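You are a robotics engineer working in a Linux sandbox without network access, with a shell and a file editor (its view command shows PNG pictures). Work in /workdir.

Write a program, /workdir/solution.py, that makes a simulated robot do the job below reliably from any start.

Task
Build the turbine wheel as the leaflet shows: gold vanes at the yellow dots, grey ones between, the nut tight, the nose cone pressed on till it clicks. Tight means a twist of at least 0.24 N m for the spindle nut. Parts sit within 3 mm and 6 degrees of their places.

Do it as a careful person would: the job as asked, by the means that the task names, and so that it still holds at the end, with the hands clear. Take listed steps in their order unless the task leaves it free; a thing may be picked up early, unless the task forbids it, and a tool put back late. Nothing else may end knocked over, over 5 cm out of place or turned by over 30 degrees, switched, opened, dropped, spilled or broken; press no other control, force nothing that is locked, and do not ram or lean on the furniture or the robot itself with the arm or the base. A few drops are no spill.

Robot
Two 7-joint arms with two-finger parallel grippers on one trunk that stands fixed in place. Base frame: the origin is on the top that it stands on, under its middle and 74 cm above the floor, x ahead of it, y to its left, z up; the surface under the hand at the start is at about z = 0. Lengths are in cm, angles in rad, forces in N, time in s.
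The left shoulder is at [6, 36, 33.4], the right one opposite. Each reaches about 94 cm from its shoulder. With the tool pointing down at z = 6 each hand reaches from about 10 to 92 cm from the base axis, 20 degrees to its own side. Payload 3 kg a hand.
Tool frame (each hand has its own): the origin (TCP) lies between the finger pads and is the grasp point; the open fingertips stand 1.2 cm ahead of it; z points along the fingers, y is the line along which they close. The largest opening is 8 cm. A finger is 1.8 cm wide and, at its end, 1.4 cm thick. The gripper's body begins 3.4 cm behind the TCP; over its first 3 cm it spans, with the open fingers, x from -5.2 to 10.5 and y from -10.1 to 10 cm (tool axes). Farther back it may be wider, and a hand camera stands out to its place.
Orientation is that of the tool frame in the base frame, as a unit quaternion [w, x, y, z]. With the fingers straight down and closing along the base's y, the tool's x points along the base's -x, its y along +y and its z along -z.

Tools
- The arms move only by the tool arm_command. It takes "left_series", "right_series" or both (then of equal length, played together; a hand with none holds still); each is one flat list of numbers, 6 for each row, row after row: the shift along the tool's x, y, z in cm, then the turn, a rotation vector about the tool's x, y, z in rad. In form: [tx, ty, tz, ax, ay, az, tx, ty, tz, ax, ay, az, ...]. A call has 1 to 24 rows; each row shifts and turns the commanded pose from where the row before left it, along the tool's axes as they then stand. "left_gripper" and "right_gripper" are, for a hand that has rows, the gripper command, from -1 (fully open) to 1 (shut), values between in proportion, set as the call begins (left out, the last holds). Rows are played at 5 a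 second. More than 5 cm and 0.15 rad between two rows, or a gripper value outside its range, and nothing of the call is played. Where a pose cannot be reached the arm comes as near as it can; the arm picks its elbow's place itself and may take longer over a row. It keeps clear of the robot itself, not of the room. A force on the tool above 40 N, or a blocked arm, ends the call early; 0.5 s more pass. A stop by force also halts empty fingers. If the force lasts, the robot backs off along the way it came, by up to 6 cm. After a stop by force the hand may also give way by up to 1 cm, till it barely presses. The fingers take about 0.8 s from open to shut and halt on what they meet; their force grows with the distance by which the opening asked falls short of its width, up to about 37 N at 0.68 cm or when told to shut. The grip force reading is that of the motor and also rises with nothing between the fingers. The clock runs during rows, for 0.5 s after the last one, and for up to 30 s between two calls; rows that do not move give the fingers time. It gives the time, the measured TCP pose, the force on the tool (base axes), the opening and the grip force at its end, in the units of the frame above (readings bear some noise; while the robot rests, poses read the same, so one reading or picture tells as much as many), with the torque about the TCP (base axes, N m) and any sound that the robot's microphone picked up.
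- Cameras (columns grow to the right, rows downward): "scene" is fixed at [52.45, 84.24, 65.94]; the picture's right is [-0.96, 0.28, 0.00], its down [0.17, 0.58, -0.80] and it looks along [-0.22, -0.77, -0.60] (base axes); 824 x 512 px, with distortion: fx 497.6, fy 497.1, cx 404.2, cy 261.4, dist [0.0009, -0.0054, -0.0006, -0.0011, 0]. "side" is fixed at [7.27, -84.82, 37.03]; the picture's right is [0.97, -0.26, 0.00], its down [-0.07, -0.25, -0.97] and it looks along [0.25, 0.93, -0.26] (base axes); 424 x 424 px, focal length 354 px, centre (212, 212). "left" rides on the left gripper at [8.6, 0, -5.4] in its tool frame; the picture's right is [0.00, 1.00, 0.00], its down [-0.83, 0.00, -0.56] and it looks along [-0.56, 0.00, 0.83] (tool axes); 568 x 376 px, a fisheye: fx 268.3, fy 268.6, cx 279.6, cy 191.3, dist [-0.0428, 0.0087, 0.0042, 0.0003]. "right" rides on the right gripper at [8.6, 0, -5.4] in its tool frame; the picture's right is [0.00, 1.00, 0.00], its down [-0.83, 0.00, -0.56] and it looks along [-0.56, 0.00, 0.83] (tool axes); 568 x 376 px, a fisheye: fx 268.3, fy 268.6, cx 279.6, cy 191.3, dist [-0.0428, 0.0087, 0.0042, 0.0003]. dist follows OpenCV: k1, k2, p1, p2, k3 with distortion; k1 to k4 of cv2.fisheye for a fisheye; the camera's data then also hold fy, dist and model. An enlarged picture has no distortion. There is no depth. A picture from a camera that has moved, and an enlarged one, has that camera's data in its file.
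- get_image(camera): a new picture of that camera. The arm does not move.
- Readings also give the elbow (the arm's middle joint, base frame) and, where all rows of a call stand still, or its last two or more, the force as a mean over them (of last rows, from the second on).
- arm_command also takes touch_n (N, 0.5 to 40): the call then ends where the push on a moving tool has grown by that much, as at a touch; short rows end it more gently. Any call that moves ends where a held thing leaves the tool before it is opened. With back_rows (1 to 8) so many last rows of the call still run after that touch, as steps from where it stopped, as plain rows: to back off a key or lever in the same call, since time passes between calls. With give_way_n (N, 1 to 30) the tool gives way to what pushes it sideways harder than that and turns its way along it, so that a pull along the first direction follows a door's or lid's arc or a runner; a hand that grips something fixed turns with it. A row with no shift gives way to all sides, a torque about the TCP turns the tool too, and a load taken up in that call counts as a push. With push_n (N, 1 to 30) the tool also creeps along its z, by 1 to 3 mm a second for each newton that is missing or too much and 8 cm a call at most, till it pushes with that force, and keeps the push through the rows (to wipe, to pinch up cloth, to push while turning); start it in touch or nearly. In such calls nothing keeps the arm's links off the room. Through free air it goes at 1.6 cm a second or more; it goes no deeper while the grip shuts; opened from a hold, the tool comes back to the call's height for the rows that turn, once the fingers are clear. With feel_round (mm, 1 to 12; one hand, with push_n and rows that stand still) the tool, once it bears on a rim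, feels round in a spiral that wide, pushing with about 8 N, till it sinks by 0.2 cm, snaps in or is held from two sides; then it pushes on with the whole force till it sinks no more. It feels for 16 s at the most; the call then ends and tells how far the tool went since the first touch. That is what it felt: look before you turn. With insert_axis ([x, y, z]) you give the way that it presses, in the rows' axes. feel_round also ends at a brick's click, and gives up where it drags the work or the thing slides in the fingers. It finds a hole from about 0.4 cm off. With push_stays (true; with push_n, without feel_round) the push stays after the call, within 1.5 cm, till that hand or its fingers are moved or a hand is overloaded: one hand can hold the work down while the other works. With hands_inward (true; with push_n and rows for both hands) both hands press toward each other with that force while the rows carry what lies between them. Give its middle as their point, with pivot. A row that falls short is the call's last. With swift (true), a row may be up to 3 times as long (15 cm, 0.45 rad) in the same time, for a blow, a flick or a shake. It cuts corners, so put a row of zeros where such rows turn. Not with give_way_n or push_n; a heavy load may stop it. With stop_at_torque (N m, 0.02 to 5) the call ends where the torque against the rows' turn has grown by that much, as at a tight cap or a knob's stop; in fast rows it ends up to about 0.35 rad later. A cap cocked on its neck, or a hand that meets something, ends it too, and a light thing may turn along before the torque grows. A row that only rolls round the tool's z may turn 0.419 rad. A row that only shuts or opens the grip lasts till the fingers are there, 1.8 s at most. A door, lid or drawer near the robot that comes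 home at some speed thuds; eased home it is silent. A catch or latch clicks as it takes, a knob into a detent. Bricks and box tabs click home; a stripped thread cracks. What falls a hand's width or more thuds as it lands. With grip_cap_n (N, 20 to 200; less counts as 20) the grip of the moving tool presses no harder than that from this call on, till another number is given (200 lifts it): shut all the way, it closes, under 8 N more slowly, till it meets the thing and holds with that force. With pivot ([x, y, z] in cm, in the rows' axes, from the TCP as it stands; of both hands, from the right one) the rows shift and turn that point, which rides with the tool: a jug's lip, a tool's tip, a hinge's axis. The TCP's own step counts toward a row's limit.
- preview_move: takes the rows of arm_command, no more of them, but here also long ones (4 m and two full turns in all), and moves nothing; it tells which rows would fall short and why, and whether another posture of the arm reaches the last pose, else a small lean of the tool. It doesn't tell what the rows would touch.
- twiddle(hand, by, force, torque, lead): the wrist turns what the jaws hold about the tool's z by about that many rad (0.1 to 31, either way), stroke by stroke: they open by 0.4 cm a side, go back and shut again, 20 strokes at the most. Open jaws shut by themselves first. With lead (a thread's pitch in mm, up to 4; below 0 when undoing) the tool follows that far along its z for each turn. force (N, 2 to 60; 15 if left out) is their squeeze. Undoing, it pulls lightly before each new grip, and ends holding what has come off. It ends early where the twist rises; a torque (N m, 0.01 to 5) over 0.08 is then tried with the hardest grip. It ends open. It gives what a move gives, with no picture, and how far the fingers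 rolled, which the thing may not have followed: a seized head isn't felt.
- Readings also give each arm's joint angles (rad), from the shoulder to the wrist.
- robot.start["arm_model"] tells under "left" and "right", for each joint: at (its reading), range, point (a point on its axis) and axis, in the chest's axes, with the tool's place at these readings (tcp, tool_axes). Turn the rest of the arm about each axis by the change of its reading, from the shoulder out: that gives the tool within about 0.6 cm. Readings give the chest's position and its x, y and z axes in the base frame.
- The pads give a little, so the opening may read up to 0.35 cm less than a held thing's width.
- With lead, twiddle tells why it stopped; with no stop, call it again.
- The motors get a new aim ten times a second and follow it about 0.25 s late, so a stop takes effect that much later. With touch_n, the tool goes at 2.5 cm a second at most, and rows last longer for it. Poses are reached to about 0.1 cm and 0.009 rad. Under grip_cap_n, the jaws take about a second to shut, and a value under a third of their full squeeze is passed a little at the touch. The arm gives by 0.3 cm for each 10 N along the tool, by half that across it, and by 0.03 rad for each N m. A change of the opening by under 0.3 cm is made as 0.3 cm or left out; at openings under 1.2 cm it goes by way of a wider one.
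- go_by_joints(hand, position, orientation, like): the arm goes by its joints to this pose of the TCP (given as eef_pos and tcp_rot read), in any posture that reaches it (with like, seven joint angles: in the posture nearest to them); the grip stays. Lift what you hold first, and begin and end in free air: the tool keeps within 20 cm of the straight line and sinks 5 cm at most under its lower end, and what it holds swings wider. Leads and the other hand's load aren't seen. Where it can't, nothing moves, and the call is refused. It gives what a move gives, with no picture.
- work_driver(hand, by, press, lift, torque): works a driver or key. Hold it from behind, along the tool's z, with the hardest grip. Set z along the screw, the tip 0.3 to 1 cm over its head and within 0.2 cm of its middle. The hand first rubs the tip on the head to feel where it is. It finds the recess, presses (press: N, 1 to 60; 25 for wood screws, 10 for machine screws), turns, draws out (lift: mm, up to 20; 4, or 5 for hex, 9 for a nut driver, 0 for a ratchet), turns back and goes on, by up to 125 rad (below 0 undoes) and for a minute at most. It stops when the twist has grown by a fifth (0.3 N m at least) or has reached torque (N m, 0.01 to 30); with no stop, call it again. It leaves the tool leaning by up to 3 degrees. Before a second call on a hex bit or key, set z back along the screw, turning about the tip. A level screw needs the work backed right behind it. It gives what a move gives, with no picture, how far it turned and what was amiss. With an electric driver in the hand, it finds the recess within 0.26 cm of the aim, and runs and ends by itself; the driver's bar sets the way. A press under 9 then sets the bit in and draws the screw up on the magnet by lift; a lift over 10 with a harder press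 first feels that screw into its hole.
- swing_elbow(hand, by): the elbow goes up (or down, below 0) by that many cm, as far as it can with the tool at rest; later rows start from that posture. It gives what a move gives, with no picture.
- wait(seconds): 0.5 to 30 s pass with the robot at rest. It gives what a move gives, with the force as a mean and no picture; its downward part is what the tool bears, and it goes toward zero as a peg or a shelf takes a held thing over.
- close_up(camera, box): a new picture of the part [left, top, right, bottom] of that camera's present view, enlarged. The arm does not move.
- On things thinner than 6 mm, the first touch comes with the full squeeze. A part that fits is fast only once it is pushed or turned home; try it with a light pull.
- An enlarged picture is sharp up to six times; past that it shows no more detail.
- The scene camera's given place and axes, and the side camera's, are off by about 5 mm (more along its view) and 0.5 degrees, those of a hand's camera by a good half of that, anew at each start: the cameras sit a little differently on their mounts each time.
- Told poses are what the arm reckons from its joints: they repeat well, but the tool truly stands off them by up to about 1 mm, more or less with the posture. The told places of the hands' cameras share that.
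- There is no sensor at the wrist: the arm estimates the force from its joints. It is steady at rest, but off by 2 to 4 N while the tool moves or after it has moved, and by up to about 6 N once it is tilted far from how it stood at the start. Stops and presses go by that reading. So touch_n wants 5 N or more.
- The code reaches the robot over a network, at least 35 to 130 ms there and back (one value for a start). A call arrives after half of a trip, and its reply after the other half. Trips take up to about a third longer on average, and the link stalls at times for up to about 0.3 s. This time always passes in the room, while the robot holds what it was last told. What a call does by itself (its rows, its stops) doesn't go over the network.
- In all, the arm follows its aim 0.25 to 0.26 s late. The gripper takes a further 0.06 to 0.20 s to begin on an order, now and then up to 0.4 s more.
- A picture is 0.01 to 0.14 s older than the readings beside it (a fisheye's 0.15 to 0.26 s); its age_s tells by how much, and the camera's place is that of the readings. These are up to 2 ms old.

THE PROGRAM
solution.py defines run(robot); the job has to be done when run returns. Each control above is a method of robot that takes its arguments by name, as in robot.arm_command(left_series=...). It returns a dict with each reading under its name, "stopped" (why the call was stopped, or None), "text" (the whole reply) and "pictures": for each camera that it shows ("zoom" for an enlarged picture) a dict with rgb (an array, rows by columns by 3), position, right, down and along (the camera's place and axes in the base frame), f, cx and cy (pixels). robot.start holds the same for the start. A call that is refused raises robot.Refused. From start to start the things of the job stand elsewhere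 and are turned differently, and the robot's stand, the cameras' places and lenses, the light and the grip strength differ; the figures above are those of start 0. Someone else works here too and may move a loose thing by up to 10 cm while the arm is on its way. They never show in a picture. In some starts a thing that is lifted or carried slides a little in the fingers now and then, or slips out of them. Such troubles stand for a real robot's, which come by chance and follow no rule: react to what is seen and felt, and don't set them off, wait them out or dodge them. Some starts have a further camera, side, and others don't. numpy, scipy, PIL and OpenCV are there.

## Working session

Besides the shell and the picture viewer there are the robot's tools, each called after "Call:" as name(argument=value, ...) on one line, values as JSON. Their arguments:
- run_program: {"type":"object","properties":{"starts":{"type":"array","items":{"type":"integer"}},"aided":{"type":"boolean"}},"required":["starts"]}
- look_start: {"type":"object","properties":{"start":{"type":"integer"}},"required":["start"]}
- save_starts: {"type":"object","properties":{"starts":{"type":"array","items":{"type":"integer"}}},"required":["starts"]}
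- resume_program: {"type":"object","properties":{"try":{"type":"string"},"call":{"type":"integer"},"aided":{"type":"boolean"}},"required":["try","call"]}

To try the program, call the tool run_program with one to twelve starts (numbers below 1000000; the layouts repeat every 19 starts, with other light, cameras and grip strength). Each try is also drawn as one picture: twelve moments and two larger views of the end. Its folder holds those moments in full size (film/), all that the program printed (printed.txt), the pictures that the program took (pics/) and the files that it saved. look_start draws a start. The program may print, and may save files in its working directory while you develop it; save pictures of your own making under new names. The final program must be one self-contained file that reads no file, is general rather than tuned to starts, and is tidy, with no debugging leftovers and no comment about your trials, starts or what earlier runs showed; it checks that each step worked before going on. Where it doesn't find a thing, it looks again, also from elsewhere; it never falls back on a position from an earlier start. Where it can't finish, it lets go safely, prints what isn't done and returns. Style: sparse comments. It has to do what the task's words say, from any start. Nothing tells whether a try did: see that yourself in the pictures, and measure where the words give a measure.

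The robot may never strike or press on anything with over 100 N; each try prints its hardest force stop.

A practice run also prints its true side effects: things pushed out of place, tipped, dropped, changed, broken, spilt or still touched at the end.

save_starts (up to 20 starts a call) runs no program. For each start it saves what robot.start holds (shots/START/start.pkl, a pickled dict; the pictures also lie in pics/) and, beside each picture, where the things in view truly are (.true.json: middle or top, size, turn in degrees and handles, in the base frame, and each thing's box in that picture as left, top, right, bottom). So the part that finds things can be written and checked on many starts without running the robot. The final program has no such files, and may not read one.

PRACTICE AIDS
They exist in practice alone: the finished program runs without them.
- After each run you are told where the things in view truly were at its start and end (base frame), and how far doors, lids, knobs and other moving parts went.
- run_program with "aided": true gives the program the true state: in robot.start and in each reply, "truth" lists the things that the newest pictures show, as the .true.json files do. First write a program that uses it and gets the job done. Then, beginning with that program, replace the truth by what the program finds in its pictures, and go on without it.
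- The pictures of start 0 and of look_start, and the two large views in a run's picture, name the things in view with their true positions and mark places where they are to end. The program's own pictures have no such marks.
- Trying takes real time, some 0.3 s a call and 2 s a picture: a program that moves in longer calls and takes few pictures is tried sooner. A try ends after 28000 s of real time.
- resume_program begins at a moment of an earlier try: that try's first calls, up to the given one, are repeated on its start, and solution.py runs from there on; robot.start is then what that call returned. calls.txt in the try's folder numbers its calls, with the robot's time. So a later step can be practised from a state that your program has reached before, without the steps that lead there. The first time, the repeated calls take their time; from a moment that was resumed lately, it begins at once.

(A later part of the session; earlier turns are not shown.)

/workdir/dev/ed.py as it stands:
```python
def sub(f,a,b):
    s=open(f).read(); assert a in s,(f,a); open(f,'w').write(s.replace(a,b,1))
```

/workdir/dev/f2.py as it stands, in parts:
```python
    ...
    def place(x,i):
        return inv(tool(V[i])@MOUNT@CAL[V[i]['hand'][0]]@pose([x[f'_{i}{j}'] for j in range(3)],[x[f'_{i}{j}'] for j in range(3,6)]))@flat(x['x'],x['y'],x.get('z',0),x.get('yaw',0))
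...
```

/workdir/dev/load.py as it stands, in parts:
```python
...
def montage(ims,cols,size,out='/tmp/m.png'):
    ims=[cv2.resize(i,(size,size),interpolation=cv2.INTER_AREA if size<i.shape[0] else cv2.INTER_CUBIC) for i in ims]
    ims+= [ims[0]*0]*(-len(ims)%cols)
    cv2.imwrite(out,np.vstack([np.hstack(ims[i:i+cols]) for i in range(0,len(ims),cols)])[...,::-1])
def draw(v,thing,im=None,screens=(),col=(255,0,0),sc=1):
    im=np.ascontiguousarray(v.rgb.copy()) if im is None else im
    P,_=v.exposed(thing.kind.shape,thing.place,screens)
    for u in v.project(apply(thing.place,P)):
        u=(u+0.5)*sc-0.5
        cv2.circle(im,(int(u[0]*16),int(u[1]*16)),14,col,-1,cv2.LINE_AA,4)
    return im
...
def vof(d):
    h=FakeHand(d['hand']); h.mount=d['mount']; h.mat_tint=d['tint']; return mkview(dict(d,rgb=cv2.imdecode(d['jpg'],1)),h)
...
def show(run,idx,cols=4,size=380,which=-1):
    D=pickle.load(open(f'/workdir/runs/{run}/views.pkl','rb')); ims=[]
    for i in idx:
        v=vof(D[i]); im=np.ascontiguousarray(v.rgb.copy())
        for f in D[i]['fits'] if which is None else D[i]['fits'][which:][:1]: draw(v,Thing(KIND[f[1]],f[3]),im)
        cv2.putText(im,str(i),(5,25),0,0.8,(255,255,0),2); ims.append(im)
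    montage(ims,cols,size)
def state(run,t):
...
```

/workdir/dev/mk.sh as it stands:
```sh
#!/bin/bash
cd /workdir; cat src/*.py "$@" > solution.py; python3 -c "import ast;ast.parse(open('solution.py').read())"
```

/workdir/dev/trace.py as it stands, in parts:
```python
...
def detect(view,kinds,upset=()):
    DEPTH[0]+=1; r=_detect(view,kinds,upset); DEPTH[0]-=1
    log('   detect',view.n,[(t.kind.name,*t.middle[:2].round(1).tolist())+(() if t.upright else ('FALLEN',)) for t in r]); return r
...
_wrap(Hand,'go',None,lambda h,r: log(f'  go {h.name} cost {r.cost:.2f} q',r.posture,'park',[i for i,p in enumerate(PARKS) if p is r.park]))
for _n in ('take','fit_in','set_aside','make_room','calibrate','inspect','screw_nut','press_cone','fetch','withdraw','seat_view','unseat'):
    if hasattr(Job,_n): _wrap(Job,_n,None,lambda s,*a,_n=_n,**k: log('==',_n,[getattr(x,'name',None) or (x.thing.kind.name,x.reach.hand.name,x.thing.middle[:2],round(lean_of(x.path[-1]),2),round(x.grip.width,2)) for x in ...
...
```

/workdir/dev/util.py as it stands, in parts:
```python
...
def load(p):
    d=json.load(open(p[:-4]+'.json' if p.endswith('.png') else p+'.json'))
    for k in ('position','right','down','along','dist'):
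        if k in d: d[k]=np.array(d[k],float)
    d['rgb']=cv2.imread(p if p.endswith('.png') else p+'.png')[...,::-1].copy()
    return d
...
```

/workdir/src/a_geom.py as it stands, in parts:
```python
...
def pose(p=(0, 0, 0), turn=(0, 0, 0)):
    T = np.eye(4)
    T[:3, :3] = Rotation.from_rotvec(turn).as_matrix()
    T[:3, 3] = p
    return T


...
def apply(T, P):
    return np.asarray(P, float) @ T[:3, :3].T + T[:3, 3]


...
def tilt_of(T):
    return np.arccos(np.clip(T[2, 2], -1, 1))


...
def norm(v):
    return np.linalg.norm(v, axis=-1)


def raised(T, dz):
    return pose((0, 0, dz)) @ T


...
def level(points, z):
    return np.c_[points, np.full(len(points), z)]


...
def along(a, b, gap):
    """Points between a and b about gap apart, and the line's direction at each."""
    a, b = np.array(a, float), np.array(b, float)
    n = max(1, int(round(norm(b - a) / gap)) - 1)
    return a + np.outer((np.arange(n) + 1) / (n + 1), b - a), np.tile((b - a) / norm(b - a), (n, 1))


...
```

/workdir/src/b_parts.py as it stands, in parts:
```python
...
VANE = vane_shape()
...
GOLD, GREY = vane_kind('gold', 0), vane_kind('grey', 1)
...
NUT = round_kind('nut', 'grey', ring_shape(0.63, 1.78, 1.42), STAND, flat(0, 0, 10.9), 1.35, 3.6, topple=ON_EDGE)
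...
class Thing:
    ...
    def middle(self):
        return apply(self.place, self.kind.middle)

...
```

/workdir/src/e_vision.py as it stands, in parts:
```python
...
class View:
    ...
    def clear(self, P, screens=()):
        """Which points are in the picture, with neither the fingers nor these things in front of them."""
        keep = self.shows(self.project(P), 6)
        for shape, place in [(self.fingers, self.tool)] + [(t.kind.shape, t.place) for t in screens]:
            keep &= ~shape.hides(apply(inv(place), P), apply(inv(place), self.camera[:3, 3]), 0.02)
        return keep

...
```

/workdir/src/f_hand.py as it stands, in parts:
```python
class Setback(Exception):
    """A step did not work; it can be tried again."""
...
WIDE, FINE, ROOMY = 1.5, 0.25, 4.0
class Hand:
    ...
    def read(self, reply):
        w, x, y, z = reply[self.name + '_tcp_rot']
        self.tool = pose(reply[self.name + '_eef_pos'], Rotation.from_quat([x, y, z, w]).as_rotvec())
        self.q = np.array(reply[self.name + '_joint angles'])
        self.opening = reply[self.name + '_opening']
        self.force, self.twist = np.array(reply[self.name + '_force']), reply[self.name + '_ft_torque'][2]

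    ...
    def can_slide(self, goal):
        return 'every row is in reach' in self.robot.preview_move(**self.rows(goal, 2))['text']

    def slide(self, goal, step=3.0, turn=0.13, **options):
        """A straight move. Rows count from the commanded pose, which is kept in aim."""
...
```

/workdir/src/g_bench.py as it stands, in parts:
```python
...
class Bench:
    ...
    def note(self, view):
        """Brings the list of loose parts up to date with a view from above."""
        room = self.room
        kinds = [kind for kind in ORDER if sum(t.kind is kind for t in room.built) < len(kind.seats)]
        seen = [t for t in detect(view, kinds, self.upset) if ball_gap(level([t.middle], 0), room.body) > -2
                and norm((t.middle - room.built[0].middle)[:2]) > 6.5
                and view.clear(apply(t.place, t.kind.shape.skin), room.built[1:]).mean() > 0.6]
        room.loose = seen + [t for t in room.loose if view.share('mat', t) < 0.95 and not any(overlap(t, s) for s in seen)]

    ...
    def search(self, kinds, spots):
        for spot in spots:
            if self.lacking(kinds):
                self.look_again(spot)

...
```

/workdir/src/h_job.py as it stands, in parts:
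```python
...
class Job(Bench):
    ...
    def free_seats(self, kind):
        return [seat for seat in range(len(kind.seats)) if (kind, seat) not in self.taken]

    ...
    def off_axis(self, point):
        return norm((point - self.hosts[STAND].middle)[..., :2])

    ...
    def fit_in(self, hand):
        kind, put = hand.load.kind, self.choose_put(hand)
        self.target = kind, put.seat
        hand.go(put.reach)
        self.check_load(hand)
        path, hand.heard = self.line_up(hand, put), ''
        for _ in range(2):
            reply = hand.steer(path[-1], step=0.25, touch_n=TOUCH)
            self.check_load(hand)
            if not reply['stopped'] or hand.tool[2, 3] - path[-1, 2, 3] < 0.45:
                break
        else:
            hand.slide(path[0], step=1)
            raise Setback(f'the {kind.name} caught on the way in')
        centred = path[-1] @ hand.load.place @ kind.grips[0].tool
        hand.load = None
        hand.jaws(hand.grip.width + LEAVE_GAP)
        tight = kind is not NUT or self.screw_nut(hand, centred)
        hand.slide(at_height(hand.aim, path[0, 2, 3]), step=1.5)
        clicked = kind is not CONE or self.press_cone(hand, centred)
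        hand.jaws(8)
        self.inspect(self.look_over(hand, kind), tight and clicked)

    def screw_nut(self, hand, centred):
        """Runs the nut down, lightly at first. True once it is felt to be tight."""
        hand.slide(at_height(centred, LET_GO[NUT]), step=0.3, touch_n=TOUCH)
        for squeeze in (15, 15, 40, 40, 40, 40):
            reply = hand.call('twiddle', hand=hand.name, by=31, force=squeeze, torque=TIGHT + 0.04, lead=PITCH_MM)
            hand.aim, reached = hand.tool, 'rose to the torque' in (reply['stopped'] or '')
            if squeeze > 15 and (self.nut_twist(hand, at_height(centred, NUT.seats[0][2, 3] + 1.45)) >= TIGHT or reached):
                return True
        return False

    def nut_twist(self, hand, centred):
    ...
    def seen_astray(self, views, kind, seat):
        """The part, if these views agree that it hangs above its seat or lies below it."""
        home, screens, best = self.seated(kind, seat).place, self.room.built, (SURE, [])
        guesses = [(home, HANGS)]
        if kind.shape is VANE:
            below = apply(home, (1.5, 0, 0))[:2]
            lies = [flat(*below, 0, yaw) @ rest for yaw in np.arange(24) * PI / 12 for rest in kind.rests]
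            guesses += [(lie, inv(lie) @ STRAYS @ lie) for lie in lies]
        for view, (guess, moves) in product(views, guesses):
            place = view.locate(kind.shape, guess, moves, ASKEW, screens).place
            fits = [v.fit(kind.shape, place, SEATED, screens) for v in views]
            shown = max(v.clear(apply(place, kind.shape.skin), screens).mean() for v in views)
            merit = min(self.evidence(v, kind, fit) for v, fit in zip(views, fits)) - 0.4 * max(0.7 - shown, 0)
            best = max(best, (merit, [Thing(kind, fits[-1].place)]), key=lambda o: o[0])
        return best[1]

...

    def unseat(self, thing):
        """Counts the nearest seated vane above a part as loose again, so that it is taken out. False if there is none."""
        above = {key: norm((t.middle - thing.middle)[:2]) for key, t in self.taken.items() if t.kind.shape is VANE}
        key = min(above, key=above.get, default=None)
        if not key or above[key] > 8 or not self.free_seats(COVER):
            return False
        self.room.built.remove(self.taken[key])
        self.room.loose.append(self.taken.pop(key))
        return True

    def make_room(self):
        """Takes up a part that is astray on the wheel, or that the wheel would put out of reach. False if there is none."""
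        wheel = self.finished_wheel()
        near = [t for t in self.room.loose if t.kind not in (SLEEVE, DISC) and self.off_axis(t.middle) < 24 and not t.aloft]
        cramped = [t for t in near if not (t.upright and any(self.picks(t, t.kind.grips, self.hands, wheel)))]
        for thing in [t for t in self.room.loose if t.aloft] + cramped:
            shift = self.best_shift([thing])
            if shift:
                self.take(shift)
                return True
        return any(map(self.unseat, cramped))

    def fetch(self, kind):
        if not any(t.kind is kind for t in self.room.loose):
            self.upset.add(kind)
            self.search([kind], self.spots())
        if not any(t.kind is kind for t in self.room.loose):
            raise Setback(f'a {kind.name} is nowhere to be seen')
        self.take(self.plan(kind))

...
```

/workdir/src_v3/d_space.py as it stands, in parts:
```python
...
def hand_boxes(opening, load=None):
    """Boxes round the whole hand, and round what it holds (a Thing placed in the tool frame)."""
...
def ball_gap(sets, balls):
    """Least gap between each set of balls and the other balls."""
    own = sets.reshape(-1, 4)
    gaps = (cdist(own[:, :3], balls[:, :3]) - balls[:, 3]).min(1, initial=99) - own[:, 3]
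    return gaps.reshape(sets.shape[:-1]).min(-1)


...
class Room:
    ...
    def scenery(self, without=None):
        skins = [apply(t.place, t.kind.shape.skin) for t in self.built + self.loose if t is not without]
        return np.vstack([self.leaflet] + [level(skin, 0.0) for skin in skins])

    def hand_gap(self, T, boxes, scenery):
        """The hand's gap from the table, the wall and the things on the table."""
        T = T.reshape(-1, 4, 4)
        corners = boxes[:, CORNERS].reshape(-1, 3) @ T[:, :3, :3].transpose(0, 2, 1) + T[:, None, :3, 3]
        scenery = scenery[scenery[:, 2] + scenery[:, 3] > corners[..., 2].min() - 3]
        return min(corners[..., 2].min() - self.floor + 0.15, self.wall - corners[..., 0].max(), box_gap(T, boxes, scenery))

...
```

```bash
cd /workdir && python3 -c "
exec(open('dev/load.py').read())
for t in (870,900,960,1010,1100,3900):
    j=state('038_start36',t)
    print(t,[(x.kind.name,x.middle.round(1).tolist(),round(tilt_of(x.place),2)) for x in j.room.loose if j.off_axis(x.middle)<16])
"; tail -5 runs/038_start36/printed.txt; grep -n "take STOP\|left the tool" runs/038_start36/trace.txt | cut -c1-120 | head; sed -n 890,926p runs/038_start36/trace.txt | cut -c1-150
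```

```text
870 []
900 []
960 [('grey vane', [41.3, 6.3, 1.1], np.float64(0.0)), ('grey vane', [41.1, 5.8, 7.7], np.float64(0.3))]
1010 [('grey vane', [41.3, 6.3, 1.1], np.float64(0.0)), ('gold vane', [37.5, 6.9, 6.9], np.float64(0.09))]
1100 [('grey vane', [41.3, 6.3, 1.1], np.float64(0.0)), ('gold vane', [43.5, 3.4, 6.9], np.float64(0.09))]
3900 [('gold vane', [45.0, 2.9, 1.1], np.float64(0.0)), ('grey vane', [41.3, 6.3, 1.1], np.float64(0.0))]
Trying again: the gold vane slipped out of the fingers.
Trying again: stopped (left hand): the held thing left the tool; the commanded pose is now the measured one.
Trying again: the gold vane slipped out of the fingers.
Trying again: the gold vane is not in its seat.
Not finished: no headway. Not done: gold vane, grey vane, cover plate, washer, nut, nose cone
217:  t=234 l go_by_j {} -> [45.56 11.9  20.16] F[-0.3 -0.7 -0.1] M-0.07 o=0.0 g=20.4 STOP stopped (left hand): the held
218:!! SETBACK stopped (left hand): the held thing left the tool; the commanded pose is now the measured one
353:  t=364 r go_by_j {} -> [22.13 15.03  9.24] F[-0.2  0.3  0.1] M0.01 o=0.0 g=20.2 STOP stopped (right hand): the held
354:!! SETBACK stopped (right hand): the held thing left the tool; the commanded pose is now the measured one
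503:  t=523 l arm_com {} -> [47.89 18.05  7.77] F[ 0.6  0.3 -0.2] M-0.27 o=0.9 g=0.0 STOP stopped in row 5 (left hand): 
872:  t=892 l arm_com {} -> [61.51 31.43  9.96] F[ 0.4 -1.1 -0.1] M-0.11 o=0.0 g=18.2 STOP stopped in row 6 (left hand):
1344:  t=1420 l arm_com {} -> [45.72  4.48 14.17] F[-0.6 -0.1 -1.3] M-0.11 o=0.0 g=18.8 STOP stopped in row 6 (left hand
2816:  t=3150 l go_by_j {} -> [ 49.3  -11.22  14.51] F[-1.8 -0.6 -0.7] M0.01 o=0.0 g=21.1 STOP stopped (left hand): the 
2817:!! SETBACK stopped (left hand): the held thing left the tool; the commanded pose is now the measured one
  t=906 l arm_com {} -> [47.94 40.68  6.04] F[-0.2  0.1 -1.1] M-0.07 o=3.91 g=0.1  
  t=909 l arm_com {'touch_n': 8} -> [47.89 40.71  2.02] F[ 1.  -0.6  1.1] M0.07 o=3.91 g=0.1  
  t=910 l arm_com {'left_gripper': 1.0} -> [47.89 40.71  2.02] F[ 1.  -0.6  1.2] M0.07 o=2.55 g=25.9  
  t=912 l arm_com {} -> [47.84 40.69  9.96] F[ 0.1 -0.1 -1.1] M-0.18 o=2.55 g=26.2  
== fit_in ['left'] cpu 125
  go left cost 0.24 q [ 0.674  0.137 -0.023  2.546  0.007  0.459 -1.45 ] park [2]
  t=914 l go_by_j {} -> [42.38  8.34 12.08] F[ 0.2  0.6 -1.4] M-0.08 o=2.55 g=25.8  
  t=915 l wait {'seconds': 0.5} -> [42.37  8.35 12.17] F[ 0.1  1.4 -2. ] M-0.09 o=2.55 g=25.8  
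 view 84 f=814 tool-aim [ 0.004  0.003 -0.07  -0.004 -0.002 -0.001]
   fit grey vane score 0.89 off [-0.026  0.028  0.011  0.001 -0.002 -0.011]
   locate grey vane score 0.89 off [-0.027  0.028  0.01   0.001 -0.002 -0.011]
   fit disc score 0.61 off [ 0.076 -0.001  0.094  0.011  0.023 -0.019]
  t=916 l arm_com {} -> [42.54  8.34 12.14] F[-0.8  1.  -0.9] M0.03 o=2.55 g=26.0  
  t=921 l arm_com {'touch_n': 8} -> [42.54  8.38  7.94] F[-2.1 -2.5  2.6] M0.24 o=2.55 g=25.9  
  t=922 l arm_com {'left_gripper': 0.16249999999999998} -> [42.53  8.36  7.94] F[-1.2  0.1  0. ] M0.19 o=3.36 g=0.1  
  t=924 l arm_com {} -> [42.57  8.47 12.18] F[ 1.6 -1.9 -2.6] M0.0 o=3.36 g=0.0  
  t=925 l arm_com {'left_gripper': -1.0} -> [42.58  8.48 12.16] F[ 1.5 -1.8 -2.6] M0.01 o=8.0 g=0.2  
  t=926 l wait {'seconds': 0.5} -> [42.58  8.48 12.16] F[ 1.5 -1.9 -2.6] M0.0 o=8.0 g=0.0  
 view 85 f=741 tool-aim [ 0.101 -0.015 -0.061 -0.001  0.001 -0.003]
== inspect [] cpu 126
   fit disc score 0.73 off [-0.027  0.099  0.028 -0.002  0.002 -0.024]
   locate grey vane score 0.49 off [ 0.042  0.005  0.175 -0.002 -0.011 -0.002]
== seat_view ['grey vane'] cpu 126
  go left cost 0.36 q [ 0.536 -0.204  0.011  2.665  0.492  0.606 -1.525] park [2]
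  t=928 l go_by_j {} -> [41.56 11.81 21.72] F[-0.2  0.3 -0.7] M-0.08 o=8.0 g=0.1  
  t=929 l wait {'seconds': 0.5} -> [41.61 11.83 21.76] F[ 0.2  0.1 -0.6] M-0.17 o=8.0 g=0.1  
 view 86 f=544 tool-aim [-0.026  0.01  -0.065 -0.001 -0.006  0.002]
   fit disc score 0.67 off [-0.057  0.034  0.014 -0.002  0.001 -0.025]
   locate grey vane score 0.44 off [-0.092  0.049  0.395  0.015  0.063 -0.004]
== seat_view ['grey vane'] cpu 126
  go left cost 0.28 q [ 0.517  0.084  0.013  2.256  0.28   1.005 -2.4  ] park [2]
  t=931 l go_by_j {} -> [46.44  8.18 21.7 ] F[-1.8 -0.7 -0.3] M0.01 o=8.0 g=0.0  
  t=932 l wait {'seconds': 0.5} -> [46.44  8.18 21.71] F[-1.9 -0.7 -0.3] M0.01 o=8.0 g=0.1  
 view 87 f=547 tool-aim [-0.023 -0.001 -0.013 -0.006 -0.     0.001]
   fit disc score 0.68 off [-0.051  0.025  0.019 -0.002  0.002 -0.024]
   locate grey vane score 0.44 off [-0.157 -0.085  0.438 -0.012  0.092  0.004]
## ASTRAY [(array([41.066,  5.833,  7.731]), 0.3, 1.02)]
```

```bash
cd /workdir && python3 -c "
exec(open('dev/load.py').read())
show('038_start36',[84,85,86,87],4,480,which=None)"
```

```text
(no output)
```

View /tmp/m.png

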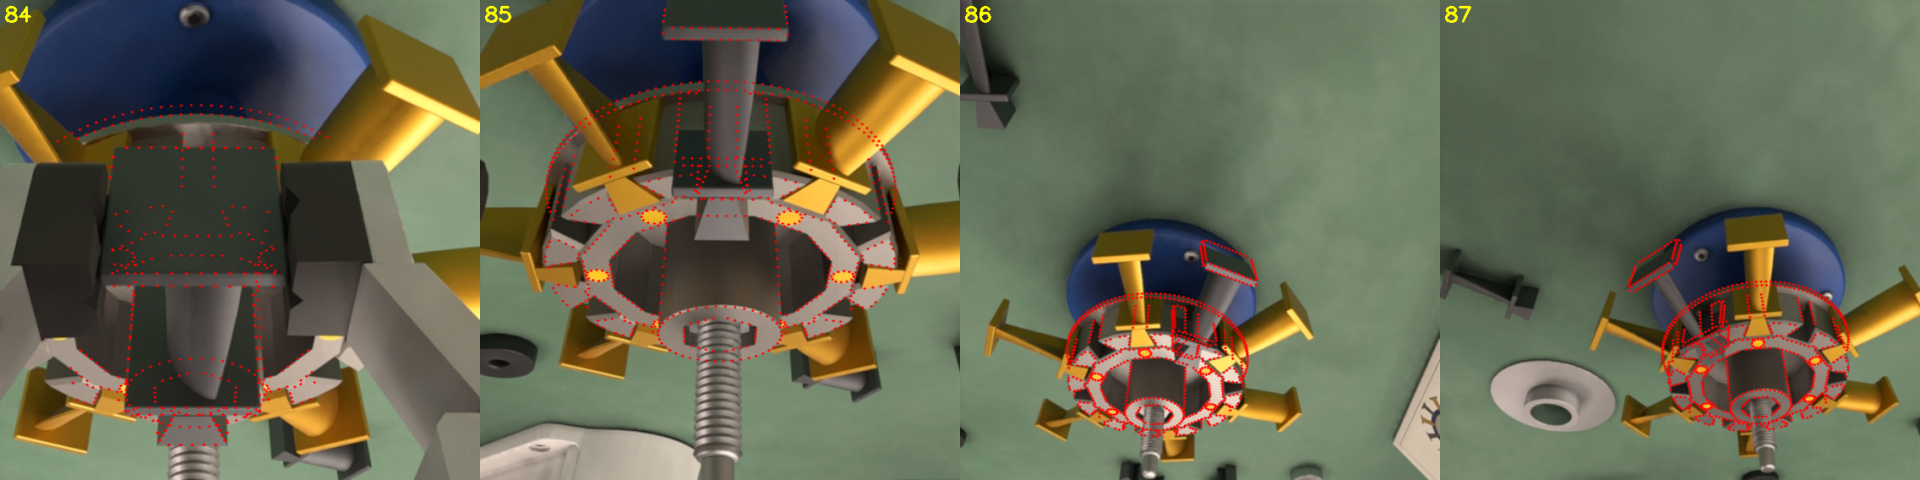

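```bash
cd /workdir && cat runs/03[3-7]_*/trace.txt | grep -c "^== fit_in"; grep -h SETBACK runs/03[3-7]_*/trace.txt | cut -c12-70 | sed 's/gold vane\|grey vane/vane/' | sort | uniq -c | sort -rn | head -30; python3 - <<'E'
import glob,re,numpy as np
# vane fit right after insertion
rows=[]
for f in sorted(glob.glob('/workdir/runs/03[5-8]_*/trace.txt')):
    L=open(f).read().splitlines()
    for i,l in enumerate(L):
        if l.startswith('== inspect') and i+2<len(L) and 'locate grey vane' in L[i+2]:
            m=re.search(r'score ([\d.]+) off \[(.*)\]',L[i+2]); rows.append([float(m[1]),*map(float,m[2].split())])
R=np.array(rows); np.set_printoptions(precision=3,suppress=True)
print(len(R)); print(np.percentile(R,[0,1,5,50,95,99,100],axis=0))
E
```

```text
342
     35 a disc is nowhere to be seen
     33 the vane is out of reach
     21 the vane slipped out of the fingers
     16 the seat of the sleeve is out of reach
     15 the seat of the vane is out of reach
     13 a vane is nowhere to be seen
      8 the vane is not in its seat
      7 the disc is out of reach
      5 the vane is not where it was
      4 the sleeve slipped out of the fingers
      4 the robot finds no way for the left arm
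      4 the disc slipped out of the fingers
      4 stopped (right hand): the held thing left the tool; the com
      3 the washer caught on the way in
      3 the vane was missed by the fingers
      3 the nose cone caught on the way in
      3 the disc is not in its seat
      3 no free way for the left arm
      2 the vane needs another grip
      2 the sleeve is not in its seat
      2 the nut slipped out of the fingers
      1 the washer is not in its seat
      1 the sleeve was missed by the fingers
      1 the sleeve is out of reach
      1 the nut was missed by the fingers
      1 the disc was missed by the fingers
      1 stopped (left hand): the held thing left the tool; the comm
132
[[ 0.49  -0.146 -0.023 -0.066 -0.007 -0.047 -0.008]
 [ 0.57  -0.142 -0.015 -0.06  -0.004 -0.044 -0.008]
 [ 0.73  -0.135 -0.012 -0.053 -0.002 -0.041 -0.006]
 [ 0.92  -0.1    0.003 -0.014  0.001  0.004 -0.   ]
 [ 0.96  -0.06   0.012  0.021  0.004  0.014  0.004]
 [ 0.967 -0.017  0.02   0.121  0.005  0.034  0.007]
 [ 0.98   0.042  0.023  0.175  0.005  0.054  0.009]]
```

```bash
cd /workdir && cat dev/ed.py && cp -r src src_v4 && python3 - <<'E'
import sys,re; sys.path.insert(0,'dev')
from ed import sub
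f='src/h_job.py'
s=open(f).read()
a=s.index('    def unseat(self, thing):'); b=s.index('    def make_room(self):')
open(f,'w').write(s[:a]+s[b:])
sub(f,"        return any(map(self.unseat, cramped))\n","        return False\n")
sub(f,"""        if not any(t.kind is kind for t in self.room.loose):
            raise Setback(f'a {kind.name} is nowhere to be seen')""","""        if not any(t.kind is kind for t in self.room.loose):
            self.target = kind, self.random.choice(self.free_seats(kind))
            raise Setback(f'a {kind.name} is nowhere to be seen')""")
sub(f,"""        tight = kind is not NUT or self.screw_nut(hand, centred)
""","""        if kind.shape is VANE:
            self.leave_vane(hand, put.place)
        tight = kind is not NUT or self.screw_nut(hand, centred)
""")
sub(f,"""    def screw_nut(self, hand, centred):""",'''    def leave_vane(self, hand, place):
        """Draws the open fingers off the vane's tip where there is room: on their way up they might drag it along."""
        out = pose(1.3 * place[:3, 0]) @ hand.aim
        way = np.array([raised(out, dz) for dz in np.linspace(0, 6, 4)])
        if self.room.hand_gap(way, hand_boxes(hand.opening), self.room.scenery()) > FINE and hand.can_slide(out):
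            hand.slide(out, step=0.5)

    def screw_nut(self, hand, centred):''')
f='src/g_bench.py'
sub(f,"""        seen = [t for t in detect(view, kinds, self.upset) if ball_gap(level([t.middle], 0), room.body) > -2
                and norm((t.middle - room.built[0].middle)[:2]) > 6.5
                and view.clear(apply(t.place, t.kind.shape.skin), room.built[1:]).mean() > 0.6]""",
"""        screens = room.built[1:] + [t for t in room.loose if t.aloft]
        seen = [t for t in detect(view, kinds, self.upset) if ball_gap(level([t.middle], 0), room.body) > -2
                and norm((t.middle - room.built[0].middle)[:2]) > 6.5
                and view.clear(apply(t.place, t.kind.shape.skin), screens).mean() > 0.6]""")
E
sed -i "s/,'unseat')/,'leave_vane')/" dev/trace.py
python3 - <<'E'
exec(open('/workdir/dev/load.py').read())
D=pickle.load(open('/workdir/runs/038_start36/views.pkl','rb'))
j=state('038_start36',960)
v=vof(D[88])
ph=[t for t in j.room.loose if t.kind is GREY and not t.aloft and j.off_axis(t.middle)<10][0]
al=[t for t in j.room.loose if t.aloft]
print(v.clear(apply(ph.place,VANE.skin),j.room.built[1:]).mean(), v.clear(apply(ph.place,VANE.skin),j.room.built[1:]+al).mean())
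im=draw(v,ph); draw(v,al[0],im,col=(0,255,255)); montage([im],1,700)
E
```

```text
def sub(f,a,b):
    s=open(f).read(); assert a in s,(f,a); open(f,'w').write(s.replace(a,b,1))
0.8561151079136691 0.1366906474820144
```

View /tmp/m.png

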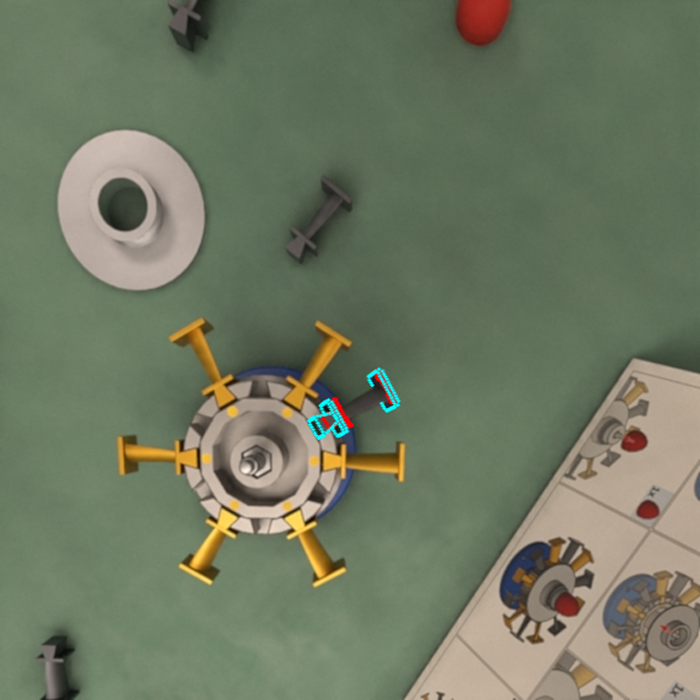

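```bash
cd /workdir && dev/mk.sh dev/trace.py && python3 -c "import ast;ast.parse(open('solution.py').read())" && grep -c DROPPED solution.py
```

```text
0
```

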